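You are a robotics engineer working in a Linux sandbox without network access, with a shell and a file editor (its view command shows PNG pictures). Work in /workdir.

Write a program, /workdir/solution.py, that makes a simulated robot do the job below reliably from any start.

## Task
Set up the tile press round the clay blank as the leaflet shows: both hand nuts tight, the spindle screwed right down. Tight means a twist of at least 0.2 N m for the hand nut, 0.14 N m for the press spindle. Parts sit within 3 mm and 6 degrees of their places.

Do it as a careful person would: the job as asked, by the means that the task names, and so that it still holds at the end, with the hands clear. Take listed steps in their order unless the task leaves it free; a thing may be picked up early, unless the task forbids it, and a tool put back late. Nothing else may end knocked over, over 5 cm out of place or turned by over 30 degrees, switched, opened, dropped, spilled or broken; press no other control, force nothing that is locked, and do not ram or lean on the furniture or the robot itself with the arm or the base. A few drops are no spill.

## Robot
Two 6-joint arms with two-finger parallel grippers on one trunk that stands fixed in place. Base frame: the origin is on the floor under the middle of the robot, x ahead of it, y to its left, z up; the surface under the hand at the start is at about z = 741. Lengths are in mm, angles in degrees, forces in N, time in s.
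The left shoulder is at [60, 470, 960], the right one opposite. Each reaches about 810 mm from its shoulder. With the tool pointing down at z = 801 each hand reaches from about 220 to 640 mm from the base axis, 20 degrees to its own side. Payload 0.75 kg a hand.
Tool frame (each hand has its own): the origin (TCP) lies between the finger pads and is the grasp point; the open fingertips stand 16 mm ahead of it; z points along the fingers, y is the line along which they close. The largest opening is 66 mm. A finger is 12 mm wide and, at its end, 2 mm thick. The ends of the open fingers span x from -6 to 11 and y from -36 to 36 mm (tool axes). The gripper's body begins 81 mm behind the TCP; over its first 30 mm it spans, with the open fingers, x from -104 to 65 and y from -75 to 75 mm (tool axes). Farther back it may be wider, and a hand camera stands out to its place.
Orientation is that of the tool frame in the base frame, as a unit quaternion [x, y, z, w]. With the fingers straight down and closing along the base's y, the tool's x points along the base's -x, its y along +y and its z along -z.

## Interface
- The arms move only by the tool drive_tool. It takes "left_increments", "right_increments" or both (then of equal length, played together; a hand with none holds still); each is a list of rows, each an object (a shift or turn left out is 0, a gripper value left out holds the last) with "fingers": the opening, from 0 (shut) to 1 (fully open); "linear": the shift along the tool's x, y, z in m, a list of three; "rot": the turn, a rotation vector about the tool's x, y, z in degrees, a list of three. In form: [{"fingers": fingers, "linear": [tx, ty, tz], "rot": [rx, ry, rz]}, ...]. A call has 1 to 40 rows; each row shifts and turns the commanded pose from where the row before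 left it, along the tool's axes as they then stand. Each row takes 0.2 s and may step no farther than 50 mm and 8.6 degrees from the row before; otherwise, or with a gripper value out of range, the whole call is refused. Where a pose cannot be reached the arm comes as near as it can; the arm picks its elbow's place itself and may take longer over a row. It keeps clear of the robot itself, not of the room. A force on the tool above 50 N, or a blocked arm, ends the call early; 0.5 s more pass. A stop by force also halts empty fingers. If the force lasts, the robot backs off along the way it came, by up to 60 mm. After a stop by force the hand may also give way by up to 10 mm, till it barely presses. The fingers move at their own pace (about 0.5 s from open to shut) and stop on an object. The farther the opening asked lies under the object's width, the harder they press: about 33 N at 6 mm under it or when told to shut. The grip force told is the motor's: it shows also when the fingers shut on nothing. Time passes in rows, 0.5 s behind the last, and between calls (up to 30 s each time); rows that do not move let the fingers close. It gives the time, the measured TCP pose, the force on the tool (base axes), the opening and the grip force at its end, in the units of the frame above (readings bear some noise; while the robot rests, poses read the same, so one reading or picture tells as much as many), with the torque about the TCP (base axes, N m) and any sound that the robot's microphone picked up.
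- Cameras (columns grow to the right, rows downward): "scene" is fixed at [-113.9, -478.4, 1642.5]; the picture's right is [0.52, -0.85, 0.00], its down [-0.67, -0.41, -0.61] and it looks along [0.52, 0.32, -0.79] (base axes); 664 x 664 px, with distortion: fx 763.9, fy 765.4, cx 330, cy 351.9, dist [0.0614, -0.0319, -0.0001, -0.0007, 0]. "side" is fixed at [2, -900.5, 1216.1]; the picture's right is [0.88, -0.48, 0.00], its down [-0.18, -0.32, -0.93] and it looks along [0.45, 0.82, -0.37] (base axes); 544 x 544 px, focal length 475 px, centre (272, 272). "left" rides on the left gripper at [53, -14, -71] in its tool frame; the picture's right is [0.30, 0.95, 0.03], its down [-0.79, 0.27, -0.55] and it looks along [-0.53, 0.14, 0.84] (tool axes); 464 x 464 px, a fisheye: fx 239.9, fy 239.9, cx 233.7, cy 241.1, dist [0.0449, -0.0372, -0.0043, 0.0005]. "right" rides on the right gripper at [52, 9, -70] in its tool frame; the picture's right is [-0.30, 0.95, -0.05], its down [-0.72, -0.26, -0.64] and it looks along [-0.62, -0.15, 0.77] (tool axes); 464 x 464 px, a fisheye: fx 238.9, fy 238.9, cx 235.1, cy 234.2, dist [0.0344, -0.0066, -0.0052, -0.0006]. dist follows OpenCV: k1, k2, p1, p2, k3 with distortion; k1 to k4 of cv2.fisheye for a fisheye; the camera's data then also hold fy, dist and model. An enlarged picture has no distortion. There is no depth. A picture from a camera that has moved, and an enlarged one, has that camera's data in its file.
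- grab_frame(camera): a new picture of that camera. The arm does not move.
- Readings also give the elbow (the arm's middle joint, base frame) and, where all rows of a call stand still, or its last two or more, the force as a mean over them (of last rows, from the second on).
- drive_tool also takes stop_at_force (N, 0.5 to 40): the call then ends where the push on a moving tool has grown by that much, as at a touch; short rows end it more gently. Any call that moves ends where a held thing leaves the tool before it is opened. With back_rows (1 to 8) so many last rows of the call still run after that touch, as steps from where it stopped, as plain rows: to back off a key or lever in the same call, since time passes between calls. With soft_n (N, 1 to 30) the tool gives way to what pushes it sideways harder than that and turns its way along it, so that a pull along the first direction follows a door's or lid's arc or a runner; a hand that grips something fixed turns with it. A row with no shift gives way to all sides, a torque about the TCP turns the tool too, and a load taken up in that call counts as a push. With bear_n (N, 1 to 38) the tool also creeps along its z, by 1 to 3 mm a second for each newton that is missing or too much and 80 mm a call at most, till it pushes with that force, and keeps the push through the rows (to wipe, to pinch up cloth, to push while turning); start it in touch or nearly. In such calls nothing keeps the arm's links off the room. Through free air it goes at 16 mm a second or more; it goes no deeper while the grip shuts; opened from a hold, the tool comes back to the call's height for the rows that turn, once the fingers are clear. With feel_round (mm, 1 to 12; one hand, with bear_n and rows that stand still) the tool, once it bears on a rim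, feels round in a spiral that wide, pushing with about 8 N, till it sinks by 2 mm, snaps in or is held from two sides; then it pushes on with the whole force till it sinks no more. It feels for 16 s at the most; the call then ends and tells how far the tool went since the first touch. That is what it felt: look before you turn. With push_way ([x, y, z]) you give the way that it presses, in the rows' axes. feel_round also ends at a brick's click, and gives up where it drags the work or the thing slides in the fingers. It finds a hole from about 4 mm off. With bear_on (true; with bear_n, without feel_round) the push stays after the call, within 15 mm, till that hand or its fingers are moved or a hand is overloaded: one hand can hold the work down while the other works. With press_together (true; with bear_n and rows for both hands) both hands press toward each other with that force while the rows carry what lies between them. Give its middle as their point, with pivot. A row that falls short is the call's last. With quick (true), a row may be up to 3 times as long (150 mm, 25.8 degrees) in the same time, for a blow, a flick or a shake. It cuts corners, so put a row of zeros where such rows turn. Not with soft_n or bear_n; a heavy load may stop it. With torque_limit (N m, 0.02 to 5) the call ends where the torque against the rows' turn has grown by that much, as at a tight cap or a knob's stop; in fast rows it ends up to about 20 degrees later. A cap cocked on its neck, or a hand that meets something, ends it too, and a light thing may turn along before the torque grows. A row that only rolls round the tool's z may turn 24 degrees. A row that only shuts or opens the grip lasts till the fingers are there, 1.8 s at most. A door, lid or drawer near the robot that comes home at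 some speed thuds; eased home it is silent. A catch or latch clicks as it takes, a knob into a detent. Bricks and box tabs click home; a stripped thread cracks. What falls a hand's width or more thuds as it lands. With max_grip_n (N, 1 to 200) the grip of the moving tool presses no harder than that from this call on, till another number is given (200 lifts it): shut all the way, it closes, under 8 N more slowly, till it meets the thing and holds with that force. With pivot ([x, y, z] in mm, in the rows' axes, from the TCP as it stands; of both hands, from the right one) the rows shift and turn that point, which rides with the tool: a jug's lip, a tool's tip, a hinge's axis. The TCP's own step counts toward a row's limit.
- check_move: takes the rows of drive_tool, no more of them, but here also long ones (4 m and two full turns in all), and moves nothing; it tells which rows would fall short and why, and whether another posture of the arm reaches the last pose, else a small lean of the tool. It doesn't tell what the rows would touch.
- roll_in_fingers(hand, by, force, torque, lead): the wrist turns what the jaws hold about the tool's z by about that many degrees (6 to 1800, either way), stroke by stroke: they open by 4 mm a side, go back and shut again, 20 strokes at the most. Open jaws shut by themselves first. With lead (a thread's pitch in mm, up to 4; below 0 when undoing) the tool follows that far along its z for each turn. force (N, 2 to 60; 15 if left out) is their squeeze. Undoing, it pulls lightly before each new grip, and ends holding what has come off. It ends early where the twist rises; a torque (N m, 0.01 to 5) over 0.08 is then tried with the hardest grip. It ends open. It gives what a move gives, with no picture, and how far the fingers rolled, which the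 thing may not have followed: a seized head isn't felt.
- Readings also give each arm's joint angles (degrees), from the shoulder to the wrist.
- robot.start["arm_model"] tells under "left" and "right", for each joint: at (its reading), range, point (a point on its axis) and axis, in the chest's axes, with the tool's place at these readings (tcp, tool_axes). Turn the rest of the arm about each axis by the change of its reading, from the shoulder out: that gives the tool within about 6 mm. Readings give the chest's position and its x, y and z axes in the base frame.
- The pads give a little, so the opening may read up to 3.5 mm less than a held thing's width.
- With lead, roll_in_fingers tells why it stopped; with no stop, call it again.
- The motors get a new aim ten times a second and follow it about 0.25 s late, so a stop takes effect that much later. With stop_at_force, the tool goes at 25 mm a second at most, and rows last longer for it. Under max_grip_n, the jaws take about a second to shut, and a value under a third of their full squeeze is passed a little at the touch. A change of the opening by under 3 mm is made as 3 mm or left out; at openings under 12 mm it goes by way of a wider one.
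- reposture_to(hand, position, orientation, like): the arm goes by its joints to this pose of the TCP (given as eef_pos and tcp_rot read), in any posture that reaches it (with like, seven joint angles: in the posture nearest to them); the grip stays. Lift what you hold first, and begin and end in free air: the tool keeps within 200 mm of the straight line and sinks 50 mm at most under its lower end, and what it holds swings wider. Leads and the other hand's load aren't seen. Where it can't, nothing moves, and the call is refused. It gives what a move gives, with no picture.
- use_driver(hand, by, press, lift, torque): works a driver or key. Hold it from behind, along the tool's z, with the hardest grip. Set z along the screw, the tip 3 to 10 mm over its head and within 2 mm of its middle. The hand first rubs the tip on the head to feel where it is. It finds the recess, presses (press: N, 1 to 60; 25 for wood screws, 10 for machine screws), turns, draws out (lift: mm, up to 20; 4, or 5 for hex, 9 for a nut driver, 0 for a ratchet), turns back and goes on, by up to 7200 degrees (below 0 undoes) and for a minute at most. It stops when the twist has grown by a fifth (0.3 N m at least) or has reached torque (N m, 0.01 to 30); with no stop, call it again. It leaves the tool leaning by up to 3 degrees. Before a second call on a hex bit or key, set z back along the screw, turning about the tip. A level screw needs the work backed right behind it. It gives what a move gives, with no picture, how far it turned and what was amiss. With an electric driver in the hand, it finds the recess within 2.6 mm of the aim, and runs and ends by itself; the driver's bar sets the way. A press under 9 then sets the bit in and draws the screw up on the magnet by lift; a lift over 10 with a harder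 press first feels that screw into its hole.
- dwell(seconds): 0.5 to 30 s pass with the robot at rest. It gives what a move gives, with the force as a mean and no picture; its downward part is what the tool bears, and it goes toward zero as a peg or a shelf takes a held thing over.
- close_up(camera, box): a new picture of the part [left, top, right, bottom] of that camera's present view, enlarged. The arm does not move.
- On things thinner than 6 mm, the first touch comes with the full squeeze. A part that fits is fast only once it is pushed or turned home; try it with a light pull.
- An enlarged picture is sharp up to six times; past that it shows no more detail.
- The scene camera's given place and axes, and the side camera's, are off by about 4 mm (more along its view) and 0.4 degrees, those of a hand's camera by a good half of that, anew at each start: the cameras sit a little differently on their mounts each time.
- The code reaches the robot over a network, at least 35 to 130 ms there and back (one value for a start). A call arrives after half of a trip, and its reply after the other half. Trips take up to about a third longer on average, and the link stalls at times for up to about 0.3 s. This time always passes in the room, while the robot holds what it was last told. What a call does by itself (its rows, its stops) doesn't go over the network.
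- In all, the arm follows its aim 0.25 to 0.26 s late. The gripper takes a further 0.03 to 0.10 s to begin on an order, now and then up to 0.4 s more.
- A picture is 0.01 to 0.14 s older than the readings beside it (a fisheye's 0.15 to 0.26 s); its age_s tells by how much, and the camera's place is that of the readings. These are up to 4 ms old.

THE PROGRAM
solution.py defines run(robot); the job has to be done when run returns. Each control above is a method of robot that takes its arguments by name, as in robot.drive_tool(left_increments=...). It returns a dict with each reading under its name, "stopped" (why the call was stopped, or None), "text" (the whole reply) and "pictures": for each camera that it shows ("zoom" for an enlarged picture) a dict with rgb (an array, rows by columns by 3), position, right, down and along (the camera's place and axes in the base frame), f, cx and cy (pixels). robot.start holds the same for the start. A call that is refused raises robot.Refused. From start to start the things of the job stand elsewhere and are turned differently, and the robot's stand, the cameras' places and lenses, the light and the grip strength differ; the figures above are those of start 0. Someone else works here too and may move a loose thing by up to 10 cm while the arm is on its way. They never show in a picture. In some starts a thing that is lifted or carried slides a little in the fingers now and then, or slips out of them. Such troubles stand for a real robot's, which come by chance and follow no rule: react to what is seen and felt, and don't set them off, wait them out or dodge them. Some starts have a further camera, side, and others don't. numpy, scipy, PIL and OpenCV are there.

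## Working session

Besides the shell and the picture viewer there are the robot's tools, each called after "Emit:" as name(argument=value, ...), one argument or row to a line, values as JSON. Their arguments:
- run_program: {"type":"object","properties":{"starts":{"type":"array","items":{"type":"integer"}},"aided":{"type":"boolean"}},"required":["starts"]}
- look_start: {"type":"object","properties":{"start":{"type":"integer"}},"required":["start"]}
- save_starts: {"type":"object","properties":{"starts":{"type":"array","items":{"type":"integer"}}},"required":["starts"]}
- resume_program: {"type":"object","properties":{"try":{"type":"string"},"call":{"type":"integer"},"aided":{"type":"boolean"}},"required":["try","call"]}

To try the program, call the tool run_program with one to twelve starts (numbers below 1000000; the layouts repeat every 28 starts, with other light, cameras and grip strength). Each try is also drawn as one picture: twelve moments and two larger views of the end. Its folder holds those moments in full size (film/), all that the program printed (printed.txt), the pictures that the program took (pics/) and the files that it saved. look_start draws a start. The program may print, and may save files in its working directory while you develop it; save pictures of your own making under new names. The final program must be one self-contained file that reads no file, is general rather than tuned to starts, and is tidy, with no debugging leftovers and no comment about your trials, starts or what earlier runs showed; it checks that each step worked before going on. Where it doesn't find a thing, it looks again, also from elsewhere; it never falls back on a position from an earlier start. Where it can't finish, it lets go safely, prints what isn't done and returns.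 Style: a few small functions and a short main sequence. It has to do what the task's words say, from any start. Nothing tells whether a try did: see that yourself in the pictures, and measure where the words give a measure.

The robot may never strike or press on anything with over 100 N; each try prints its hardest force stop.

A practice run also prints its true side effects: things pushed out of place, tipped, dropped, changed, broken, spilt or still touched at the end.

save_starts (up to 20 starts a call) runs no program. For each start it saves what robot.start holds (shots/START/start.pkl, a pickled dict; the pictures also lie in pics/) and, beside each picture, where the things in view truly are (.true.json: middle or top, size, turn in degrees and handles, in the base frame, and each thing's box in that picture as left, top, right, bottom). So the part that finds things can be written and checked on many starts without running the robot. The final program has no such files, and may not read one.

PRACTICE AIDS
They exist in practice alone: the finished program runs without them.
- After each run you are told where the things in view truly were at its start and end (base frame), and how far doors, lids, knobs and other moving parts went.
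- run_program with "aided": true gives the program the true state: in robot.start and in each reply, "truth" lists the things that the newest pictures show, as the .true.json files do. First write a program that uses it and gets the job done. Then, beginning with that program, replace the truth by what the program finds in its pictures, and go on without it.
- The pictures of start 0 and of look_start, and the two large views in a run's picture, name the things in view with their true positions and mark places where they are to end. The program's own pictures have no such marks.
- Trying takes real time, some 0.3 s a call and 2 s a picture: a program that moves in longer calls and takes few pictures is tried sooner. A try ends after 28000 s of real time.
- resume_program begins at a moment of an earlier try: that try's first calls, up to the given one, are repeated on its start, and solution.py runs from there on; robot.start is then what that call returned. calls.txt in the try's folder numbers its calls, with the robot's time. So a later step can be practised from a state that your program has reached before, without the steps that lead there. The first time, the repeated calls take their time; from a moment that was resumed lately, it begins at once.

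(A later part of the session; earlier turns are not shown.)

```bash
cd /workdir && cat src/88_press.py src/85_base.py
```

```text
# ---------------------------------------------------------------- putting parts into the press

CLAY_DROP, AMPLE_TWIST, FULL_TWIST = 13.7, 0.34, 0.4
# A thread's pitch, the part's height once it is screwed down, and the twist in N m at which it is tight.
THREADS = {"nut": (1.25, 111.3, 0.2), "spindle": (1.5, 74.5, 0.14)}


def seat_costs(bench, part, places, depth):
    """How awkward each grasp is at these places in the press. The camera is to see the base and the spindle's tip,
    and the elbow is to stay bent: a stretched arm jerks."""
    grasps, _, firm = part.grasps(bench.arms[0])
    tools = places[:, None] @ grasps
    outward = np.maximum(tools[:, None, :, 0, 0] * np.sign(places[0, 0, 3]), 0)
    aslant = abs(np.degrees(np.arcsin(grasps[:, 2, 0])) + 22) * (part.kind == "spindle")
    above = (bench.base.frame @ shift(z=depth + 10) @ tools).reshape(-1, 4, 4)
    elbows = np.stack([arm.solve(above)[:, 2].reshape(len(places), -1) for arm in bench.arms], 1)
    stretch = np.interp(elbows, (30, 45, 60), (3, 0.8, 0))
    return grasp_costs(bench, part, bench.base.frame @ places) + NEVER * ~firm + 0.3 * outward + 0.1 * aslant + stretch


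def press_home(bench, arm, place, depth):
    """Lets the load down into its fit, and feels for that where it lands on the rim. Tells whether it went in."""
    for options in ({"seconds": depth / 13 + 1.6}, {"feel_round": 4}):
        found = arm.bear(5, **options)
        log("felt", options, gap(inv(bench.base.frame) @ arm.tool() @ arm.hold, place), arm.value("ft_force"), DEBUG["said"](arm))  #DEV
        bench.locate(arm.look(), bench.base, 0)
        miss = gap(inv(bench.base.frame) @ arm.tool() @ arm.hold, place)
        log("seen", miss)  #DEV
        if miss[2] < min(3.5, 0.3 * depth) + 1.5 * found and norm(miss[:2]) < 5:
            return True
    return False


def insert(bench, arm, place, depth):
    """Brings the load down to its place in the press, through a fit that begins depth above it."""
    def goal(height):
        return bench.base.frame @ shift(z=height) @ place @ inv(arm.hold)

    bench.travel(arm, goal(depth + 25))
    for _ in range(4):
        if not measure_hold(arm):
            raise Trouble(f"the {arm.load.kind} has shifted in the fingers")
        bench.watch_press(arm.look())
        arm.lower(goal(depth + 6), 0.7)
        log("lined", depth, gap(inv(bench.base.frame) @ arm.tool() @ arm.hold, place), arm.value("ft_force"))  #DEV
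        if arm.load.kind == "clay":
            fingertips = apply(goal(0), arm.hand_points(40))[:, 2].min()
            return arm.line(goal(bench.all("mould")[0].points[:, 2].max() + 2 - fingertips), 4)
        if press_home(bench, arm, place, depth):
            return
        arm.rise(goal(depth + 25)[2, 3] - arm.tool()[2, 3], 5)
    raise Trouble(f"the {arm.load.kind} does not go in")


def handier_way(bench, pin):
    """The pose of a pin with that end for its top from which a hand can take it more easily."""
    ways = [pin.frame, pin.frame @ pose(2 * pin.shape.middle) @ spin(180, Y)]
    costs = grasp_costs(bench, pin, ways) + np.interp(leaning(pin.grasps(bench.arms[0])[0]), (45, 60, 65), (0, 0.5, 4))
    return ways[costs.min((1, 2)).argmin()]


def mount(bench, part, x, z, entry):
    """Puts a part in its place in the press. The fingers can't follow the clay into the mould: it slides the last bit."""
    seats = pose(bench.scale * (X * x + Z * z)) @ np.array(part.twins)
    drop = bench.scale * CLAY_DROP * (part.kind == "clay")
    places, depth = shift(z=drop) @ seats, bench.scale * (entry - z) - drop
    fell_in, goal = norm(apply(bench.base.frame @ seats[0], part.shape.middle) - part.middle) < 6, 0
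    if part.kind == "pin" and tilt(part.frame) > 30:
        part.frame = handier_way(bench, part)
    if not fell_in:
        arm, goal = fetch(bench, part, bench.base.frame @ places, seat_costs(bench, part, places, depth))
        part.nests["seat"] = bench.base.frame @ seats[goal]
        insert(bench, arm, places[goal], depth)
        let_go(arm)
    part.place, part.frame = seats[goal], bench.base.frame @ seats[goal]


def check_seat(bench, part):
    """Looks whether a part sits in its place in the press."""
    view = min(bench.arms, key=lambda arm: norm(arm.tool()[:3, 3] - part.middle)).look()
    bench.locate(view, bench.base, 6)
    frame, score = fit([view], part.alone, part.frame, (2, 2, 3, 2, 2, 10), 3, bench.solids([part]))
    log("mounted", part.kind, score, gap(frame, part.frame))  #DEV
    snap("mounted", view, (part.alone, frame, bench.solids([part])))  #DEV
    if score < 0.5 * SURE or norm(gap(frame, part.frame)[:2]) > 4:
        part.place = None
        raise Trouble(f"the {part.kind} does not sit in its place")


# ---------------------------------------------------------------- screwing

def wound_back(arm, part):
    """The upright grasp on a nut or knob that leaves the wrist the longest stroke."""
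    grasp = shift(z=GRIPS[part.kind][0][1] * part.scale) @ DOWN @ shift(-0.5, 0, -TIP[2, 3])
    return min((twin @ grasp for twin in part.twins), key=lambda way: (arm.solve(part.frame @ way)[5] - LOW_STOP[5] - 8) % 360)


def take_knob(bench, arm, part):
    """Winds the wrist back and sets the open fingers round a nut or knob on its thread."""
    grasp = wound_back(arm, part)
    arm.roll(arm.solve(part.frame @ grasp)[5] - arm.joints()[5])
    view = arm.look()
    bench.watch_press(view, 0)
    frame, score = fit([view], part.alone, part.frame, (1, 1, 1, 0.3, 0.3, 15), 3)
    log("knob", score, gap(frame, part.frame), "hand", gap(arm.tool(), frame @ grasp))  #DEV
    snap("knob", view, (part.alone, frame, []))  #DEV
    if norm(gap(frame @ grasp, arm.tool())[:3] * [1, 1, 0.7]) > 2:
        arm.lower(frame @ grasp, 1.8)


def stroke(arm):
    """Turns what is between the fingers: lightly while it runs free, then firmly and step by step, till the twist is
    full or falls off as the fingers slip. Gives the highest twist felt."""
    if arm.grip(0, 14) < 15:
        raise Trouble("the fingers hold nothing to turn")
    if arm.roll(HIGH_STOP[5] - 8 - arm.joints()[5], torque_limit=0.12):
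        return 0.0
    log("stop", arm.joints()[5], arm.value("wrist_torque"), DEBUG["said"](arm))  #DEV
    arm.grip(0)
    twists = [0.0]
    while max(twists) < FULL_TWIST and len(twists) < 12 and arm.joints()[5] < HIGH_STOP[5] - 3:
        arm.roll(3)
        twists.append(arm.value("wrist_torque")[2])
        if max(twists) - twists[-1] > np.clip(AMPLE_TWIST - max(twists), 0, 0.1):
            break
    log("twists", np.array(twists), arm.value("opening"), DEBUG["said"](arm))  #DEV
    return max(twists)


def screw(bench, part):
    """Turns a nut or the spindle down its thread till it is tight."""
    pitch, seat, tight = THREADS[part.kind]
    arm = min(bench.arms, key=lambda arm: norm(arm.shoulder - part.middle))
    opening, twist = GRIPS[part.kind][0][3] * part.scale + 15, 0.0
    arm.grip(opening)
    bench.travel(arm, shift(z=30) @ part.frame @ wound_back(arm, part))
    bench.watch_press(arm.look())
    for _ in range(12):
        take_knob(bench, arm, part)
        before, earlier = arm.joints()[5], twist
        twist = stroke(arm)
        turned, left = arm.joints()[5] - before, part.place[2, 3] - seat * part.scale
        log("stroke", turned, left, twist, arm.value("wrist_torque"), arm.value("ft_force"), arm.value("opening"))  #DEV
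        part.place = shift(z=-min(pitch * turned / 360, left)) @ part.place @ spin(-turned)
        part.frame = bench.base.frame @ part.place
        arm.grip(opening)
        if left < 4 and (twist > AMPLE_TWIST or min(twist, earlier) > tight + 0.07):
            return arm.rise(35)
    raise Trouble(f"the {part.kind} does not get tight")


# ---------------------------------------------------------------- bringing the base within reach
# Places and directions on the table are complex numbers here. Pulled by a post, the base follows like a trailer.

TRAIL, DRAG_STEP, DRAG_STEPS = 165.0, 10.0, 13
DRAG_WAYS = np.exp(1j * np.radians(ROUND))
PLATE = np.ravel(np.linspace(-100, 100, 11)[:, None] + 1j * np.linspace(-50, 50, 5))


def flat(vector):
    return complex(*vector[:2])


def spatial(places):
    return np.stack([np.real(places), np.imag(places), 0 * np.real(places)], -1)


def base_pose(bench, centre, axis):
    return shift(centre.real, centre.imag, bench.table) @ spin(np.angle(axis, deg=True))


def strain(bench, centres, axes):
    """How hard it is, with the base standing so, to reach its threads with an upright hand and to bring it the pins."""
    spots = np.multiply.outer(axes, [POSTS[0], 0, POSTS[1]]) * bench.scale + centres[..., None]
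    spans = np.array([abs(spots - flat(arm.shoulder)) + [0, 8, 0] for arm in bench.arms])
    fetching = [max(abs(flat(pin.middle - arm.shoulder)) for pin in bench.all("pin")) < 660 for arm in bench.arms]
    span, pins = spans.min(0).max(-1), spans[fetching][..., 1].min(0, initial=999)
    return np.maximum(span - 500, 0) / 70 + np.clip(span - 540, 0, 20) / 30 + 10 * (span > 560) + np.clip(pins - 580, 0, 100) / 25


def dragged(bench, centres, axes):
    """The base's centre and axis at each step of a drag in each direction, by the post that its axis points to."""
    posts, axes, steps = (centres + axes * POSTS[1] * bench.scale)[:, None], axes[:, None], []
    for _ in range(DRAG_STEPS):
        posts, axes = posts + DRAG_STEP * DRAG_WAYS, np.exp(1j * np.angle(axes * TRAIL * bench.scale + DRAG_STEP * DRAG_WAYS))
        steps.append((posts - axes * POSTS[1] * bench.scale, axes))
    return np.stack(steps, -1)


def plan_drags(bench, loose):
    """The drags, each as the base's poses on its way, that bring it within reach past the fewest loose parts."""
    room = clearance(bench.area & (bench.heights([bench.base] + loose) == 0))
    tight = np.clip(1 - room / 25, 0, 1) ** 2
    tags = sum(grown(footprint(part.points), 14).astype(np.uint8) << k for k, part in enumerate(loose))
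    centres, axes = np.array([flat(bench.base.middle)]), np.array([flat(bench.base.frame[:, 0])])
    costs, met, plans, best = np.zeros(1), np.zeros(1, np.uint8), [[]], (strain(bench, centres, axes)[0], [])
    for _ in range(4):
        centres, axes, costs, met, plans = np.tile(centres, 2), np.r_[axes, -axes], np.tile(costs, 2), np.tile(met, 2), plans * 2
        ways = dragged(bench, centres, axes)
        under = cells(spatial(np.complex64(ways[0, ..., None] + ways[1, ..., None] * PLATE * bench.scale)))
        pushed = (DRAG_WAYS / axes[:, None]).real < -0.3
        costs = (costs[:, None] + 1 + NEVER * pushed)[..., None] + np.cumsum(0.02 + tight[under].sum(-1) / 2, -1)
        met = met[:, None, None] | np.bitwise_or.accumulate(np.bitwise_or.reduce(tags[under], -1), -1)
        totals = costs + np.unpackbits(met[..., None], -1).sum(-1) + strain(bench, *ways)
        order = np.argsort(totals, None)
        coarse = np.c_[(ways[0].ravel() / 20).round(), (2 * ways[1].ravel() ** 2).round()][order]
        keep = np.unravel_index(order[np.sort(np.unique(coarse, axis=0, return_index=True)[1])[:80]], totals.shape)
        plans = [plans[i] + [np.c_[(centres[i], axes[i]), ways[:, i, j, :k + 1]].T] for i, j, k in zip(*keep)]
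        centres, axes, costs, met = ways[0][keep], ways[1][keep], costs[keep], met[keep]
        best = min(best, (totals.min(), plans[0]), key=lambda found: found[0])
    log("drags", best[0], [len(way) - 1 for way in best[1]])  #DEV
    return [[base_pose(bench, *state) for state in way] for way in best[1]]


def drag_grasp(bench, post, pull):
    """The arm and the grasp that suit best to pull the base by the post at this place."""
    grasps, widths, _ = bench.base.grasps(bench.arms[0])
    tools, maps = bench.base.frame @ grasps, crowding(bench, bench.base)
    slippery = (1 - (tools[:, :3, 1] @ unit(pull)) ** 2) * np.where(leaning(tools) < 28, 6, 1)
    stages = [shift(z=60)] + [pose(pull * share) for share in (0, 0.5, 1)]
    costs = np.array([sum(pose_costs(bench, arm, stage @ tools, opening_for(widths[0]), maps) for stage in stages) for arm in bench.arms])
    costs += slippery + NEVER * (norm((tools[:, :3, 3] - post)[:, :2], axis=1) > 40)
    arm, number = np.unravel_index(costs.argmin(), costs.shape)
    log("drag grasp", costs.min(), arm, "lean", leaning(tools[number]), "along", tools[number, :3, 1] @ unit(pull), pull)  #DEV
    if costs.min() >= NEVER:
        raise Lost("no hand can pull the base within reach")
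    return bench.arms[arm], grasps[number]


def drag_base(bench, base, way):
    """Pulls the base along a way by one of its posts, unless it no longer stands where that way begins.
    The more the hand lags, the farther ahead it aims and the more weight it takes off the table."""
    if min(norm(gap(way[0] @ twin, base.frame)) for twin in base.twins) > 15:
        return
    post, end = (apply(frame, X * POSTS[1] * bench.scale) for frame in (way[0], way[-1]))
    pull = end - post + 3 * unit(end - post)
    arm, grasp = drag_grasp(bench, post, pull)
    reach_for(bench, arm, base, grasp, 36)
    if arm.grip(0) < 8:
        raise Trouble("the fingers did not get hold of the post")
    log("post", arm.value("opening"))  #DEV
    start = aim = arm.tool()
    with suppress(Stopped):
        for share in (0.3, 0.65, 1):
            lag = gap(aim, arm.tool())[:3] * [1, 1, 0]
            before, aim = aim, pose(pull * share + (unit(lag) + Z / 2) * min(norm(lag), 45)) @ start
            arm.follow(straight(before, aim, 4))
    log("dragged", gap(arm.tool(), start), arm.value("opening"), arm.value("ft_force"))  #DEV
    arm.line(shift(z=start[2, 3] - arm.tool()[2, 3] - 3) @ arm.tool(), 4)
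    let_go(arm, 115)
    base.frame = way[-1]
    bench.search(base)
    log("drag error", gap(base.frame, way[-1]), "turn", gap(way[-1], way[0])[5])  #DEV


def hemmed_in(bench, part, frame):
    """Whether no hand could take the part with the base standing in this pose."""
    before, bench.base.frame = bench.base.frame, frame
    cost = grasp_costs(bench, part, [part.frame]).min()
    bench.base.frame = before
    return cost > grasp_costs(bench, part, [part.frame]).min() + 1


def bring_base_within_reach(bench):
    """Drags the base to where an upright hand can turn its nuts and spindle, and first clears the way."""
    loose = [part for part in bench.parts[1:] if part.kind in GRIPS and part.kind != "pin"]
    for _ in range(16):
        drags = plan_drags(bench, loose)
        if not drags:
            return
        swept = np.any([footprint(apply(frame, bench.base.shape.points)) for way in drags for frame in way[1:]], 0)
        blocking = [part for part in loose if grown(swept, 12)[cells(part.points)].any() or hemmed_in(bench, part, drags[-1][-1])]
        if blocking:
            persist(set_aside, bench, min(blocking, key=lambda part: grasp_costs(bench, part, [part.frame]).min()), grown(swept, 30))
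        else:
            persist(drag_base, bench, bench.base, drags[0])
    raise Lost("the base does not come within reach")
```

```bash
cd /workdir && cat src/70_bench.py src/75_plan.py
```

```text
# ---------------------------------------------------------------- the workbench

# Where the left hand looks from: place, turn about the upright, lean about x and y. The right hand mirrors it.
LOOKOUTS = [(330, 300, 990, 0, 0, 0), (520, 320, 990, 40, 0, -12), (500, 200, 960, -150, 0, 0), (520, 40, 980, -70, -18, -18),
            (400, 90, 940, -90, 0, 0), (300, 40, 980, 30, -15, 12), (400, 200, 930, 100, 10, -18)]
LOOSE = ["base", "crossbar", "punch", "mould", "pin holder", "clay", "spindle holder", "die", "nut", "nut", "spindle"]
SURE = 0.38
STAND_FRONT, STAND_TOP = 180, 835


def lookouts(arm, twist=0):
    for x, y, z, yaw, roll, pitch in LOOKOUTS:
        yield pose((x, y * arm.sign, z), turn((roll * arm.sign, pitch, 0))) @ spin(yaw * arm.sign + twist) @ DOWN


def around(points, margin):
    return (points[::5, None] + box(*[(-margin, margin)] * 2, [0])).reshape(-1, 3)


def members_of(group):
    """The shapes of a group of parts, each with its pose from the leading one."""
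    return [(part.shape, inv(group[0].frame) @ part.frame) for part in group]


class Bench:
    """All that is known of the table and the things on it."""

    def __init__(self, robot):
        self.robot, self.arms = robot, [Arm(robot, side) for side in ("left", "right")]
        self.parts, self.table, self.scale, self.chance = [], NOMINAL_TABLE, 0.96, np.random.default_rng(0)
        self.area, self.clutter = np.ones(GROUND.shape[:2], bool), np.full(GROUND.shape[:2], 135, np.float32)

    def all(self, kind):
        return [part for part in self.parts if part.kind == kind]

    @property
    def base(self):
        return self.parts[0]

    def stand(self, margin):
        """A map of how high the robot's own stand rises over the table."""
        return np.float32((STAND_TOP + margin - self.table) * (GROUND[..., 0] < STAND_FRONT + margin))

    def heights(self, skip=(), below=np.inf):
        """A map of how high things stand over the table."""
        result = np.maximum(self.clutter, self.stand(0))
        for part in self.parts:
            for piece in part.shape.pieces if part not in skip else []:
                corners = apply(part.frame, piece)
                height = np.float32(corners[:, 2].max() - self.table)
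                result = np.maximum(result, footprint(corners) * height * (height < below))
        return result

    def solids(self, skip=()):
        return [solid for part in self.parts if part not in skip for solid in part.solids]

    def travel(self, arm, goal):
        """Takes the hand and its load up, across over all that is in the way, and down to the goal."""
        other = self.arms[arm is self.arms[0]]
        if norm(gap(goal, arm.rest_pose())) > 1 and norm(gap(other.rest_pose(), other.tool())[:3]) > 40:
            self.travel(other, other.rest_pose())
        points = arm.hand_points(float(arm.value("opening")))
        if arm.load:
            points = np.r_[points, apply(arm.hold, arm.load.shape.points)]
        start, goal = arm.tool(), arm.within_reach(goal)
        route, heights = arm.route(start, goal), grown(self.heights([arm.load]), 24) + self.table + 20
        levels = np.array([f[2, 3] + (heights[cells(apply(f, points))] - apply(f, points)[:, 2]).max() for f in route])
        levels[[0, -1]] = np.maximum(levels[[0, -1]], (start[2, 3], goal[2, 3]))
        steps = np.maximum(abs(np.subtract.outer(*[np.arange(len(route))] * 2)) - 1, 0)
        levels = (levels - 16 * steps).max(1)
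        levels = np.minimum(np.maximum.accumulate(levels), np.maximum.accumulate(levels[::-1])[::-1])
        route = [shift(z=z - frame[2, 3]) @ frame for z, frame in zip(levels, route)]
        arm.go(straight(start, route[0], 22) + route[1:] + straight(route[-1], goal, 18))

    def tour(self, twist=0):
        """Pictures of the whole table from both hands."""
        views = []
        for arm in self.arms:
            for frame in lookouts(arm, twist):
                if arm.leeway(frame) > 0:
                    self.travel(arm, frame)
                    views.append(arm.look())
                    arm.calibrated = arm.calibrated or calibrate_camera(arm.look(apply(arm.tool(), FINGERTIPS)))
        DEBUG.get("tour", lambda v: None)(views)  #DEV
        return views

    def survey(self):
        """Calibrates the arms and finds all things, with further tours till all are found."""
        views = []
        for twist, least in ((0, SURE), (60, 0.85 * SURE), (-60, 0.65 * SURE)):
            views += self.tour(twist)
            self.table = calibrate_arms(self.arms, views)
            top = top_view(views, self.table)
            self.area = table_area(top)
            for _ in range(3):
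                self.scale, self.table = measure_scale(self.find_all(LOOSE[:2], views, 0), views)
            found = self.find_all(LOOSE, views, least)
            if sum(part.kind != "spindle holder" for part in found) == len(LOOSE) - 1:
                return self.take_stock(found, top)
        raise Trouble("not all parts of the press were found")

    def find_all(self, kinds, views, least):
        """Those of these things that the views show. Long ones are taken to be set out the right way up."""
        found = []
        for kind in kinds:
            part = Part(kind, self.scale)
            rests = part.rests[:1] if np.ptp(part.shape.points[:, 0]) > 85 else part.rests
            part.frame, score = best_of([detect(part, rest, views, self.table, grown(self.area, 4), found) for rest in rests], 0.08)
            log("found", kind, score)  #DEV
            found += [part] * bool(score > least)
        return found

    def take_stock(self, found, top):
        """Notes the parts, the pins in their holder, and whatever else lies on the table."""
        self.parts = found
        holder = self.all("pin holder")[0]
        self.parts += [Part("pin", self.scale, holder.frame @ pose(self.scale * place)) for place in PINS_IN_HOLDER]
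        strange = self.area & ((abs(top[..., 1:]).max(2) > 0.16) | (top[..., 0] < -1.0))
        for part in self.parts:
            strange &= ~grown(footprint(part.points), 22)
        strange = ~grown(~grown(~grown(~strange, 8), 60), 50)
        self.clutter = np.float32(50 * strange)

    def group(self, part):
        """The parts that are fitted to a picture as one with this one, the leading one first."""
        if part is self.base or part.place is not None:
            return [self.base] + [other for other in self.parts if other.place is not None]
        rack = self.all("pin holder") + [pin for pin in self.all("pin") if "taken from" not in pin.nests]
        return rack if part in rack else [part]

    def locate(self, view, part, reach=12):
        """Brings the pose of a part on the table, and of those that go with it, up to date. Tells how sure it is."""
        group = self.group(part)
        if view.arm.load:
            view.arm.load.frame = view.tool @ view.arm.hold
        lead, members, blockers = group[0], members_of(group), self.solids(group)
        guesses = [lead.frame] + ([settle_on_table(lead, [view], lead.frame, reach, blockers)[0]] if reach else [])
        slack = (10, 10, 0.6 if view.arm.load else 3, 0.3, 0.3, 10)
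        frame, score = best_of([fit([view], members, levelled(guess), slack, 2.5, blockers) for guess in guesses], 0.03)
        score *= 1.5 if lead.kind == "pin" else 1
        log("locate", part.kind, score, gap(frame, lead.frame))  #DEV
        snap("locate " + part.kind, view, (members, frame, blockers))  #DEV
        if score > SURE:
            for other, (_, local) in zip(group, members):
                other.frame = frame @ local
        return score

    def watch_press(self, view, reach=12):
        if self.locate(view, self.base, reach) < 0.75 * SURE:
            raise Trouble("the press is not where it was", self.base)

    def overlook(self, point):
        """Two pictures of the surroundings of a point, from the nearer hand."""
        arm, views = self.arms[bool(point[1] < 0)], []
        way = (point - arm.shoulder)[:2]
        above = pose((*arm.shoulder[:2] + unit(way) * np.clip(norm(way), 300, 570), self.table + 200))
        arm.grip(WIDE_OPEN)
        for side in (-1, 1):
            self.travel(arm, above @ spin(heading(way) + 40 * side) @ spin(8, Y) @ DOWN @ shift(45))
            views.append(arm.look())
        return views

    def seek(self, part, views, radius, unknown=()):
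        """The likeliest pose of a part within this radius of where it was, and how sure it is.
        Unknown are further parts whose poses can't be relied on."""
        others = [other for other in self.parts if other not in [*self.group(part), *unknown]]
        allowed = self.area & (norm((GROUND - part.middle)[..., :2], axis=2) < radius)
        surface = self.table - grown(-self.heights(self.group(part), 45 if part.kind == "pin" else 65), 2)
        if part.kind == "pin":
            return self.seek_pin(part, views, others, surface, allowed)
        found = [detect(part, rest, views, self.table, allowed, others) for rest in part.rests]
        if part is self.base:
            found += [self.weigh(part, views, found[0][0] @ twin) for twin in part.twins]
        elif max(score for _, score in found) < 1.8 * SURE:
            found += [detect(part, rest, views, self.table, allowed, others, surface) for rest in part.rests]
        found += [(nest, 0.9 * self.weigh(part, views, nest)[1] * colour_match(part, views, nest)) for nest in part.nests.values()]
        log("search", part.kind, radius, np.array([(tilt(f), s) for f, s in found]).ravel())  #DEV
        return best_of(found, 0.06)

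    def seek_pin(self, pin, views, others, surface, allowed):
        """The likeliest pose of a fallen pin: in a hole, on its end or lying."""
        frame, score = self.weigh(pin, views, standing_pin(pin, views[:2], surface))
        found = [(nest, 1.1 * self.weigh(pin, views, nest)[1]) for nest in pin.nests.values()] + [(frame, 0.85 * score)]
        found = [(frame, score * (not empty_hole(views, frame))) for frame, score in found]
        found += lying_pins(pin, views, others, surface, allowed)
        log("search", pin.kind, len(views), np.array([(tilt(f), s) for f, s in found]).ravel())  #DEV
        return best_of([(frame, score * pin.credit(frame)) for frame, score in found], 0)

    def weigh(self, part, views, frame):
        """Fits a part and those that go with it to the views, close to this pose."""
        near, blockers = facing(views, frame[:3, 3]), self.solids(self.group(part))
        return fit(near, members_of(self.group(part)), frame, (2, 2, 2, 0.5, 0.5, 10), 3, blockers) if near else (frame, 0.0)

    def note(self, lead, frame):
        """Notes the new pose of a part, and with it those of its group."""
        alike = [frame @ twin for twin in lead.twins] if tilt(frame) < 6 else [frame]
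        change = min(alike, key=lambda found: norm(gap(found, lead.frame)[3:])) @ inv(lead.frame)
        for part in self.group(lead):
            part.frame = change @ part.frame

    def check_neighbours(self, lead, views):
        """Finds those things again that a stray part has knocked aside. Gives those that remain in doubt."""
        doubtful = []
        for other in dict.fromkeys(self.group(part)[0] for part in self.parts):
            unmoved = self.weigh(other, views, other.frame)[1]
            if other is not lead and norm(other.middle - lead.middle) < 300 and 0 < unmoved < SURE:
                frame, score = self.seek(other, views, 110, self.group(lead))
                log("neighbour", other.kind, unmoved, score, gap(frame, other.frame))  #DEV
                if score > max(1.2 * SURE, unmoved + 0.2):
                    self.note(other, frame)
                elif other is not self.base:
                    doubtful.append(other)
        return doubtful

    def search(self, part):
        """Finds a part again that is not where it was thought to be: first nearby, then on the whole table."""
        lead, views = self.group(part)[0], self.overlook(part.middle)
        DEBUG.get("searched", lambda *a: None)(self, part, views)  #DEV
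        frame, score = self.seek(lead, views, 170, self.check_neighbours(lead, views))
        if score < 1.3 * SURE:
            views += self.tour()
            DEBUG.get("searched", lambda *a: None)(self, part, views)  #DEV
            frame, score = best_of([(frame, score), self.seek(lead, views, 2000, self.check_neighbours(lead, views))], 0.08)
        if score < 0.8 * SURE:
            raise Lost(f"the {part.kind} is not to be found lying so that it can be used")
        snap("search", views[0], (lead.alone, frame, []))  #DEV
        self.note(lead, frame)
        if frame is lead.nests.get("taken from"):
            del lead.nests["taken from"]


# ---------------------------------------------------------------- choosing grasps

NEVER, PER_MOVE, BACK_OF_TABLE = 1e3, 0.7, 600
SPOTS = box(range(230, 580, 15), range(-330, 480, 15), [0])


def opening_for(width):
    return min(WIDE_OPEN, width + 12)


def leaning(tools):
    return np.degrees(np.arccos(np.clip(-tools[..., 2, 2], -1, 1)))


def crowding(bench, part):
    """Maps of the heights of all other things, with ever wider margins round them."""
    heights = bench.heights([part])
    return np.stack([np.maximum(grown(heights, margin), bench.stand(room)) for margin, room in ((2, 0), (4, 10), (8, 16), (12, 22))], -1)


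def pose_costs(bench, arm, tools, opening, maps):
    """How awkward each of these tool poses is, from lean, reach and room round the hand; NEVER where it can't be."""
    costs, lean = np.full(len(tools), NEVER), leaning(tools)
    use = np.flatnonzero(lean < 63)
    leeway = np.minimum(arm.leeway(tools[use]), arm.leeway(shift(z=25) @ tools[use])) if len(use) else use
    use, leeway = use[leeway > 0], leeway[leeway > 0]
    hand = np.float32(arm.hand_points(opening))
    slack = np.float32(bench.table + 0.04 * (TIP[2, 3] - hand[:, 2]) - 1)
    for first in range(0, len(use), 500):
        batch = use[first:first + 500]
        points = hand @ np.float32(tools[batch, :3, :3]).transpose(0, 2, 1) + np.float32(tools[batch, None, :3, 3])
        hits = (points[..., 2:] - slack[:, None] < maps[cells(points)]).any(1)
        costs[batch] = hits @ [NEVER, 1.0, 0.3, 0.1] + (lean[batch] / 60) ** 2
    costs[use] += np.interp(leeway, (0, 4, 22), (4, 0.4, 0))
    for barred in arm.barred:
        costs += 3 * (norm((tools - barred) * [150, 150, 150, 1], axis=(1, 2)) < 80)
    return costs


def grasp_costs(bench, part, frames):
    """For each pose of the part, each arm and each grasp, how awkward it is to take or leave it there."""
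    (grasps, widths, firm), maps = part.grasps(bench.arms[0]), crowding(bench, part)
    costs = np.zeros((len(frames), 2, len(grasps)))
    for (k, arm), width in product(enumerate(bench.arms), set(widths)):
        tools = (np.array(frames)[:, None] @ grasps[widths == width]).reshape(-1, 4, 4)
        costs[:, k, widths == width] = pose_costs(bench, arm, tools, opening_for(width), maps).reshape(len(frames), -1)
    return costs + 0.3 * ~firm


def clearance(free):
    """A map of how far each free cell is from the nearest that is not."""
    return cv2.distanceTransform(free.astype(np.uint8), cv2.DIST_L2, 5) * CELL


def free_poses(bench, part, count, rests, avoid=np.False_):
    """A spread of poses in which the part could be laid on the table, the more the nearer to the robot's middle."""
    room = clearance(~grown(~bench.area, 14) & (bench.heights([part]) == 0) & (GROUND[..., 0] < BACK_OF_TABLE) & ~avoid)
    attitudes, found = [spin(yaw) @ rest for yaw in ROUND for rest in rests], []
    for k, attitude in enumerate(attitudes):
        points = apply(attitude, part.shape.points)
        points = np.r_[points[ConvexHull(points[:, :2]).vertices], points[::10]]
        found += [(*spot[:2], k, spare) for spot, spare in zip(SPOTS, room[cells(SPOTS[:, None] + points)].min(1)) if spare > 12]
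    found = np.reshape(found, (-1, 4))
    appeal = np.minimum(found[:, 3], 35) / (1 + (found[:, 1] / 150) ** 2)
    chosen = found[np.argsort(bench.chance.exponential(size=len(found)) / appeal)[:count]]
    return [shift(x, y, bench.table) @ attitudes[int(k)] for x, y, k, _ in chosen]


def next_move(bench, part, goals, goal_costs, avoid=np.False_):
    """The first move (arm, grasp's number, pose, its number if it's a goal) on the easiest way of the part to any goal.
    The part is laid down on the way where that lets a hand take it better."""
    now = np.minimum(grasp_costs(bench, part, [part.frame]), grasp_costs(bench, part, [shift(z=3) @ part.frame]) + 5)
    frames, costs = list(goals), goal_costs
    for count in (100, 400):
        if (now + costs).min() > (1.3 if count == 100 else 4):
            stops = free_poses(bench, part, count, part.may_rest(), avoid)
            at_stops, onward = grasp_costs(bench, part, stops), goal_costs.min(0)
            for _ in range(2):
                via = at_stops + (at_stops + onward).min((1, 2), keepdims=True) + PER_MOVE * (5 if part.kind == "pin" else 1)
                onward = np.minimum(onward, via.min(0))
            frames, costs = frames + stops, np.concatenate([costs, via])
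    k, arm, grasp = np.unravel_index((now + costs).argmin(), costs.shape)
    log("plan", part.kind, (now + costs).min(), "now", now[0, arm, grasp], "direct", (now + goal_costs).min(), "arm", arm, "goal" if k < len(goals) else "via", frames[k][:3, 3],  #DEV
        "lean", leaning(part.frame @ part.known_grasps[0][grasp]), leaning(frames[k] @ part.known_grasps[0][grasp]), "w", part.known_grasps[1][grasp])  #DEV
    if (now + costs).min() >= NEVER:
        raise Trouble(f"no hand can bring the {part.kind} to its place")
    return bench.arms[arm], grasp, frames[k], k if k < len(goals) else None
```

```bash
cd /workdir && cat src/45_parts.py; cat dev/hooks.py; tail -45 runs/034_start105/log.txt | cut -c1-260
```

```text
# ---------------------------------------------------------------- the parts (sizes at a scale of 1)

HOLES, POSTS = (-38.0, 38.0), (-75.0, 75.0)
PLATE_TOP, POST_TOP, STUD_TOP, PIN_FOOT, PIN_LENGTH = 20.3, 96.0, 124.5, 7.5, 46.0
PINS_IN_HOLDER = box((-20, 20), [0], [4.5])
PETALS = [((ring(1, corners=12) * [7.3, 3.6] + [12, 0]) @ turn(Z * angle)[:2, :2], 13) for angle in range(0, 360, 45)]
SHAPES = {
    "base": ([(rect(200, 100), 0, PLATE_TOP)] + [(ring(9, x), PLATE_TOP, POST_TOP) for x in POSTS]
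             + [(ring(4, x, 16), POST_TOP, STUD_TOP) for x in POSTS], [(ring(4.2, x), PLATE_TOP) for x in HOLES]),
    "crossbar": ([(rect(190, 32), 0, 15.3), (ring(12), 15.3, 19)],
                 [(ring(6.4), z) for z in (0, 19)] + [(ring(4.7, x), z) for x in POSTS for z in (0, 15.3)]),
    "punch": ([(rect(45.2, 45.2), 0, 9.6), (ring(11), 9.6, 28)],),
    "mould": ([(rect(100, 56), 0, 20)], [(rect(46.8, 46.8), 20)] + [(ring(4.65, x), 20) for x in HOLES],
              [(rect(27, 56, x), 0, 20) for x in (-36.5, 36.5)] + [(rect(46, 5, 0, y), 0, 20) for y in (-25.5, 25.5)]),
    "pin holder": ([(rect(80, 44), 0, 20)], [(ring(5.2, x), 20) for x in (-20, 20)]),
    "clay": ([(rect(43, 43), 0, 11)],),
    "spindle holder": ([(rect(70, 70), 0, 40)],),
    "die": ([(rect(100, 56), 0, 9), (rect(45, 45), 9, 13)], PETALS + [(ring(4.65, x), z) for x in HOLES for z in (0, 9)]),
    "spindle": ([(ring(3, corners=16), 0, 4.6), (ring(5.7, corners=96), 4.6, 41.5), (ring(9.3), 41.5, 46.3), (ring(6.7), 46.3, 65),
                 (ring(24.4), 65, 79)],),
    "nut": ([(ring(9), 0, 2.5), (ring(15, corners=8), 2.5, 16)], [(ring(4.35), 16)]),
    "pin": ([(ring(4, corners=20), 0.4, 44.8), (ring(2.9, corners=20), 45.2, PIN_LENGTH)],),
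}
# Against the table's colour, as logarithms: brightness, red less green, green less blue; then their spreads.
TEAL, WOOD = ((-0.75, -0.35, -0.1), (0.35, 0.15, 0.2)), ((-0.5, 0.19, 0.3), (0.35, 0.1, 0.25))
BLACK = (-1.3, 0, -0.06), (0.5, 0.12, 0.15)
COLOURS = {"base": TEAL, "crossbar": TEAL, "pin holder": WOOD, "spindle holder": WOOD, "nut": BLACK, "spindle": BLACK,
           "punch": ((-1, 0.92, 0.1), (0.4, 0.28, 0.5)), "clay": ((-0.5, 0.42, 0.15), (0.3, 0.16, 0.25)),
           "die": ((-0.08, 0.03, 0.11), (0.3, 0.08, 0.12)), "mould": ((-0.32, 0, -0.07), (0.32, 0.08, 0.11))}
# The ways in which a part may lie, as turns about its y axis; the usual one comes first.
RESTS = {"spindle": (73, 180), "spindle holder": (0, 90), "pin": (90, 0), "nut": (0, 90, 180), "clay": (0, 90), "punch": (0, 35, 123),
         "die": (0, 90, 180), "crossbar": (0, 90, 180)}
# Parts with a bright boss or a flower on one face: a radius on it, a radius beside it, and whether that face is the top.
FACES = {"nut": (6.7, 11.5, False), "crossbar": (9.2, 14.5, True), "die": (13.5, 24, True)}
# How many ways round its z axis a part looks the same.
FOLDS = {"clay": 4, "punch": 4, "spindle holder": 4, "nut": 8, "spindle": 24, "pin": 12}
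# Where the fingers take a part: x and z on it, the pose of that spot from the fingertips, its width, the ways round,
# and whether that grip is firm enough to put the part into the press.
ROUND, BOTH_WAYS, CROSSWISE = range(0, 360, 15), (0, 180), (90, 270)
ASKEW = [way + angle for way in BOTH_WAYS for angle in range(-45, 46, 15)]
GRIPS = {
    "pin": [(0, 28, shift(), 8, ROUND[::2], True), (0, 39, shift(), 8, BOTH_WAYS, False)]
    + [(0, 23, shift(x, 0, -1) @ spin(90, X), PIN_LENGTH, ROUND, False) for x in (-3.5, 3.5)],
    "clay": [(0, 3.8, shift(), 43, ROUND[::6], True)],
    "punch": [(0, 18, shift(z=-3), 22, ROUND, True)],
    "crossbar": [(0, 6, shift(), 32, BOTH_WAYS, True)] + [(0, 7, spin(cant, X), 32, BOTH_WAYS, False) for cant in (-13, 13)],
    "die": [(0, 3.5, shift(x), 56, BOTH_WAYS, True) for x in (0, 8)] + [(0, 9.3, shift(), 45, CROSSWISE, False)],
    "mould": [(0, 7, shift(x), 56, BOTH_WAYS, True) for x in (0, 8)] + [(x, 10, shift(), 27, CROSSWISE, False) for x in (-36.5, 36.5)],
    "nut": [(0, 7, shift(-3.5), 27.7, ROUND[::3], True)],
    "base": [(x, 54, shift(z=-22), 18, ROUND, False) for x in POSTS],
    "spindle": [(0, 71, shift(-2, 0, -3), 48, ASKEW, True), (0, 32, shift(z=-4), 11, ASKEW, False)],
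}
SQUEEZE = {"clay": 4.0}


class Part:
    """A thing on the table. Once it is in the press, place is its pose in the base's frame.
    Nests are poses in a hole or on a stud into which it may fall by itself; misses are poses in which a hand failed to take it."""

    def __init__(self, kind, scale, frame=None):
        self.kind, self.scale, self.frame, self.place = kind, scale, frame, None
        self.nests, self.misses, self.known_grasps = {}, [], None
        self.shape = Shape(scale, *SHAPES[kind])
        self.alone = [(self.shape, np.eye(4))]
        self.twins = [spin(angle) for angle in range(0, 360, 360 // FOLDS.get(kind, 2))]
        self.rests = [self.lying(spin(angle, Y)) for angle in RESTS.get(kind, (0,))]

    def lying(self, axes):
        """The pose with these axes that has the middle over the origin and the lowest point at height 0."""
        return shift(*-apply(axes, self.shape.middle)[:2], -apply(axes, self.shape.points)[:, 2].min()) @ axes

    def may_rest(self):
        """The ways in which it may be laid down: the one nearest to how it is turned now, and the more usual ones."""
        return self.rests[:np.argmax([rest[2, :3] @ self.frame[2, :3] for rest in self.rests]) + 1]

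    def credit(self, frame):
        """What a sighting in this pose is worth: less for each miss there, and for a long part standing on end."""
        here, *missed = (np.r_[apply(seen, self.shape.middle), tilt(seen)] for seen in [frame] + self.misses)
        on_end = np.ptp(apply(frame, self.shape.points)[:, 2]) > 88
        return 0.85 ** (sum(norm(here - there) < 10 for there in missed) + 3 * on_end)

    @property
    def middle(self):
        return apply(self.frame, self.shape.middle)

    @property
    def points(self):
        return apply(self.frame, self.shape.points)

    @property
    def solids(self):
        return placed(self.shape.solids, self.frame)

    def grasps(self, arm):
        """The tool's poses, in the part's frame, in which the hand can take it; the width and firmness of each."""
        if self.known_grasps is None:
            found, attitudes = [], np.array([np.eye(4)] + self.rests)
            for x, z, spot, width, yaws, firm in GRIPS[self.kind]:
                hand, pinch = arm.hand_points(width * self.scale + 9), TIP @ spot
                for yaw, lean in product(yaws, range(-180, 180, 5) if spot[2, 2] > 0.5 else BOTH_WAYS):
                    corner = Z * 4.8 * abs(np.sin(np.radians(lean))) * (spot[2, 3] == 0)
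                    frame = pose(self.scale * (X * x + Z * z) + corner) @ spin(yaw) @ spin(lean, Y) @ DOWN @ inv(pinch)
                    if (attitudes @ frame)[:, 2, 2].min() < -0.45:
                        room = distance(apply(frame, hand), self.shape.solids)
                        found += [(frame, width * self.scale, firm)] * all(room > 0.04 * (TIP[2, 3] - hand[:, 2]))
            self.known_grasps = [np.array(column) for column in zip(*found)]
        return self.known_grasps

import pickle, traceback, time, os
def dev_begin(bench):
    robot=bench.robot
    LOGFILE.append(open('log.txt','w')); DEBUG['t']=lambda:max(a.reply['t'] for a in bench.arms); n=[0]; saved=[]
    def rec(v): return dict(side=v.arm.side,joints=v.joints,opening=v.opening,frame=v.frame,pic=dict(rgb=v.rgb,f=v.focal[0],fy=v.focal[1],cx=v.centre[0],cy=v.centre[1],model=None if v.fisheye is None else 'fisheye',dist=v.fisheye))
    def tour(views):
        saved.extend(rec(v) for v in views); pickle.dump(dict(start=robot.start,views=saved,brackets=[a.bracket for a in bench.arms]),open('survey.pkl','wb'))
    def snap_(tag,view,*groups):
        img=view.rgb[...,::-1].copy()
        for (members,frame,blockers),col in zip(groups,((0,255,0),(255,0,255))):
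            for k,(sh,loc) in enumerate(members):
                b=list(blockers)+[s for j,(s2,l2) in enumerate(members) if j!=k for s in placed(s2.solids,frame@l2)]
                for p in view.outline(sh,frame@loc,b)[1]: cv2.circle(img,tuple(int(v) for v in p*16),10,col,-1,cv2.LINE_AA,4)
        n[0]+=1; cv2.putText(img,f"{n[0]} {tag} t{int(DEBUG['t']())}",(4,16),0,.55,(0,255,255),1)
        cv2.imwrite(f's{n[0]:03d}.jpg',img,[cv2.IMWRITE_JPEG_QUALITY,88]); log('   snap',n[0])
        r=rec(view); r['pic']['rgb']=cv2.imencode('.jpg',view.rgb,[cv2.IMWRITE_JPEG_QUALITY,97])[1]
        with open('snaps.pkl','ab') as f: pickle.dump(dict(n=n[0],tag=tag,view=r,state=dev_state(bench)),f)
    def trace(a,rows):
        with open('trace.pkl','ab') as f: pickle.dump(dict(t=a.reply['t'],side=a.side,cmd=a.joints(a.aim),read=a.joints(),angles=a.value('joint angles'),force=a.value('ft_force'),rows=len(rows),who=[fr.name for fr in traceback.extract_stack()[-6:-2]],tip=apply(a.tool(),TIP[:3,3])),f)
    def searched(b,part,views):
        with open('searches.pkl','ab') as f: pickle.dump(dict(part=b.parts.index(part),state=dev_state(b)|dict(area=np.packbits(b.area),clutter=np.packbits(b.clutter>0)),views=[rec(v) for v in views],truth=robot.grab_frame(camera=views[0].arm.side).get('truth') if DEBUG.get('search_truth') else None),f)
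    DEBUG.update(searched=searched,tour=tour,snap=snap_,trace=trace)
def dev_state(bench):
    return dict(t=DEBUG['t'](),table=bench.table,scale=bench.scale,parts=[(p.kind,p.frame,p.place) for p in bench.parts],arms=[{k:getattr(a,k) for k in('trim','bracket','ways','aim','hold')}|{'load':bench.parts.index(a.load) if a.load else None} for a in bench.arms])
def dev_mark(bench,tag):
    log('MARK',tag)
    with open('marks.pkl','ab') as f: pickle.dump((tag,dev_state(bench)|dict(area=np.packbits(bench.area),clutter=np.packbits(bench.clutter>0))),f)
def dev_restore(bench,st):
    bench.table,bench.scale=st['table'],st['scale']; bench.parts=[]
    for k,f,pl in st['parts']: bench.parts.append(Part(k,bench.scale,f)); bench.parts[-1].place=pl
    if 'area' in st:
        un=lambda b:np.unpackbits(b)[:GROUND[...,0].size].reshape(GROUND.shape[:2])>0
        bench.area,bench.clutter=un(st['area']),np.float32(50*un(st['clutter']))
    for a,d in zip(bench.arms,st['arms']):
        a.__dict__.update(d); a.calibrated=True; a.load=None if d['load'] is None else bench.parts[d['load']]
def dev_truth(bench,arm,*names):
    if 'truth' not in bench.robot.start or not DEBUG.get('aided',1): return
    r=bench.robot.grab_frame(camera=arm.side)
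    for t in r.get('truth',[]):
        if any(n in t['name'] and 'holder' not in t['name'] for n in names): log('   TRUTH',t['name'],t['centre'],t.get('yaw'),t.get('tilt'),t.get('foot_top_z'),{k:v for k,v in t.items() if k not in('name','centre','yaw','tilt','foot_top_z','size','box')})
def load_all(path):
    out=[]
    with open(path,'rb') as f:
        try:
            while True: out.append(pickle.load(f))
        except EOFError: return out
def dev_resume(robot,survey,*states):
    now=robot.start; robot.start=pickle.load(open(f'/workdir/runs/{survey}/survey.pkl','rb'))['start']
    bench=Bench(robot); dev_begin(bench); pickle.dump(dict(start=robot.start,views=[]),open('survey.pkl','wb'))
    for a in bench.arms: a.reply=now
    for st in states: dev_restore(bench,st)
    return bench
def said(arm): return ' / '.join(l for l in arm.reply['text'].split('\n') if not l.startswith(('left_','right_','chest','t:')) and 'joints allow' not in l).replace('; the commanded pose is now the measured one','').replace('since the first touch','').replace('it sank and bears again, or is held from two sides','SANK').replace('stopped in row','row')
DEBUG['said']=said; DEBUG['truth']=dev_truth
def mark(run,tag): return [m[1] for m in load_all(f'/workdir/runs/{run}/marks.pkl') if m[0]==tag][-1]
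DEBUG['mark']=dev_mark; DEBUG['begin']=dev_begin
621 locate base 0.67 [ 0.33  0.29 -0.08  0.07 -0.12  0.18]
621    snap 84
621 knob 0.65 [ 0.16 -0.11 -0.    0.03  0.01  0.29] hand [-0.08  0.15 -1.95 -0.03  0.23 -0.68]
621    snap 85
627 stroke 314.14 3.97 0.0 [ 0.06 -0.07  0.06] [0.1 1.5 0.8] 25.2
633 locate base 0.68 [-0.32 -0.17  0.02 -0.02  0.11 -0.02]
633    snap 86
633 knob 0.67 [ 0.16 -0.15  0.03  0.03  0.01 -0.1 ] hand [-1.28  0.44 -2.21  0.2   0.38 -0.23]
633    snap 87
634    lower [-0.26  0.4  -0.21 -0.28 -0.14 -0.11]
640 stroke 315.57 2.88 0.0 [-0.05  0.01  0.04] [ 0.4 -1.2  0.3] 25.2
645 locate base 0.65 [ 0.08  0.    0.01 -0.09 -0.01 -0.09]
645    snap 88
645 knob 0.66 [ 0.19 -0.24  0.1   0.05  0.02  0.32] hand [-1.27  0.76 -5.72  0.53  0.48 -1.07]
645    snap 89
647    lower [ 0.31  0.25  1.32 -0.05  0.04  0.26]
653 stroke 314.71 1.78 0.0 [ 0.17 -0.05  0.03] [ 1.7 -2.6  0.3] 25.2
658 locate base 0.66 [-0.09 -0.15  0.17  0.02 -0.04 -0.09]
658    snap 90
658 knob 0.67 [ 0.2  -0.26  0.18  0.04  0.02  0.26] hand [-1.59  1.63 -6.09  0.5   0.53 -0.57]
658    snap 91
660    lower [-0.69  0.33 -1.27  0.11  0.16  0.15]
665 stop 94.22 [-0.06  0.   -0.08] row 14 (left hand): the torque grew by the amount asked
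671 twists [0.   0.22 0.29 0.31 0.29 0.21] 24.9 
671 stroke 257.09 0.69 0.31 [0.09 0.06 0.21] [ 0.8 -1.2 -2.1] 24.9
676 locate base 0.59 [ 0.2   0.11 -0.11 -0.06 -0.16  0.09]
676    snap 92
676 knob 0.59 [ 0.35 -0.32 -0.24  0.03  0.05  8.25] hand [ 0.49  2.17 -0.87  0.18  0.38 -8.68]
676    snap 93
678    lower [ 2.62  2.78 -1.91  0.18 -0.05 -0.65]
678 TROUBLE the left arm cannot reach [396.  34. 869.]
679 TROUBLE the left arm cannot reach [394.  33. 870.]
680 TROUBLE the left arm cannot reach [394.  33. 871.]
681 TROUBLE the left arm cannot reach [394.  33. 871.]
682 TROUBLE the left arm cannot reach [394.  33. 871.]
683 TROUBLE the left arm cannot reach [394.  33. 871.]
684 TROUBLE the left arm cannot reach [394.  33. 871.]
684 GIVEN UP Traceback (most recent call last):
  File "solution.py", line 1797, in run
    persist(assemble, bench, next(part for part in bench.all(kind) if part.place is None), *seat)
    ~~~~~~~^^^^^^^^^^^^^^^^^^^^^^^^^^^^^^^^^^^^^^^^^^^^^^^^^^^^^^^^^^^^^^^^^^^^^^^^^^^^^^^^^^^^^^
  File "solution.py", line 1488, in persist
    raise Lost(f"there is no end of trouble with the {part.kind}")
<run_path>.Lost: there is no end of trouble with the nut
```

```bash
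cd /workdir && cat dev/tr.py; python3 dev/tr.py 034_start105 660 690 | cut -c1-260
```

```text
exec(open('/workdir/dev/off.py').read())
T=load_all(f'/workdir/runs/{sys.argv[1]}/trace.pkl'); a=list(map(float,sys.argv[2:]))
np.set_printoptions(precision=1)
for b in T:
    if any(x<=b['t']<=y for x,y in zip(a[::2],a[1::2])): print(b['t'],b['side'][0],[w for w in b['who'] if w not in('follow','line','go')][-1],b['rows'],'read',b['read'],'lag',b['read']-b['cmd'],b['force'],b['tip'],b.get('said',''))
660.8 l lower 5 read [ -51.    45.9   56.4   -1.6   79.7 -150.8] lag [ 0.1 -0.5 -0.3 -0.   0.1  0.3] [ 0.6 -1.2  2. ] [398.8  30.2 848.2] 
662.4 l grip 1 read [ -51.    45.9   56.5   -1.6   79.7 -150.8] lag [ 0.1 -0.4 -0.2 -0.1  0.1  0.2] [1.1 0.6 1.3] [398.7  30.2 847.9] 
667.0 l grip 1 read [-50.5  46.   56.5  -1.6  79.7  94. ] lag [ 0.   0.1 -0.2 -0.1  0.2 -0.2] [0.  1.1 1.4] [404.6  40.3 846.7] 
668.0 l roll 1 read [-50.5  45.9  56.7  -1.6  79.6  94.4] lag [ 0.  -0.  -0.  -0.1  0.1 -2.8] [0.  1.3 0.1] [404.6  40.3 846.9] 
668.8 l roll 1 read [-50.5  45.9  56.6  -1.7  79.7  96.7] lag [ 0.1  0.1 -0.1 -0.2  0.2 -3.5] [ 1.  -0.6 -2.6] [404.7  40.2 846.8] 
669.6 l roll 1 read [-50.5  46.   56.5  -1.6  79.8  99.9] lag [ 0.1  0.1 -0.2 -0.1  0.3 -3.3] [ 0.4 -0.1 -2.2] [405.2  40.2 846.8] 
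670.4 l roll 1 read [-50.5  45.8  56.7  -1.6  79.5 102.5] lag [ 0.1 -0.   0.  -0.  -0.1 -3.7] [ 2.3 -2.2 -1.8] [405.6  39.9 846.9] 
671.2 l roll 1 read [-50.3  46.1  56.4  -1.8  79.7 106.3] lag [ 0.2  0.2 -0.3 -0.2  0.2 -2.9] [ 0.8 -1.2 -2.1] [406.6  39.7 846.7] 
672.2 l grip 1 read [-50.8  45.9  57.   -1.7  79.1 107.9] lag [-0.2  0.   0.3 -0.1 -0.4 -1.4] [ 0.8 -3.3  0.8] [403.   37.7 844.8] 
675.5 l roll 13 read [ -50.8   45.9   57.    -1.7   79.6 -162.9] lag [-0.2  0.   0.3 -0.2  0.  -0.7] [ 1.1  0.1 -0.4] [399.4  33.1 844.9] 
678.5 l lower 5 read [ -51.4   45.8   56.6   -1.7   79.6 -172.9] lag [-0.2 -0.5 -0.5 -0.2  0.4 -0.8] [-1.5  2.   0.2] [397.   28.4 847.7] 
679.3 l grip 1 read [ -51.4   46.    56.5   -1.7   80.  -172.9] lag [ 0.  -0.2 -0.3 -0.1  0.6 -0.2] [-2.9  4.  -0.4] [396.   29.7 846.2] 
680.9 l grip 1 read [ -51.4   46.    56.5   -1.7   80.  -172.9] lag [ 0.  -0.2 -0.3 -0.1  0.6 -0.2] [-1.7  2.1 -0.7] [396.3  29.9 846.2] 
681.7 l grip 1 read [ -51.4   46.    56.5   -1.7   80.  -172.9] lag [ 0.  -0.2 -0.3 -0.1  0.6 -0.2] [-0.9  1.6 -0.6] [396.3  29.9 846.2] 
682.5 l grip 1 read [ -51.4   46.    56.5   -1.7   80.  -172.9] lag [ 0.  -0.2 -0.3 -0.1  0.6 -0.2] [-1.4  1.7 -0.6] [396.3  29.9 846.2] 
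683.3 l grip 1 read [ -51.4   46.    56.5   -1.7   80.  -172.9] lag [ 0.  -0.2 -0.3 -0.1  0.6 -0.2] [-1.2  2.4  0.8] [396.3  29.9 846.2] 
684.1 l grip 1 read [ -51.4   46.    56.5   -1.7   80.  -172.9] lag [ 0.  -0.2 -0.3 -0.1  0.6 -0.2] [-1.5  2.  -0.1] [396.3  29.9 846.2] 
685.0 l grip 1 read [ -51.4   46.    56.5   -1.7   80.  -172.9] lag [ 0.  -0.2 -0.3 -0.1  0.6 -0.2] [-1.7  1.5  0.3] [396.3  29.9 846.2] 
686.2 r travel 3 read [-10.2 -29.3 120.    0.4  89.9   0.1] lag [-0.3  0.3  0.3  0.5 -0.2  0. ] [-2.3  0.2 -2.5] [ 252.8 -501.2 1032.6] 
```

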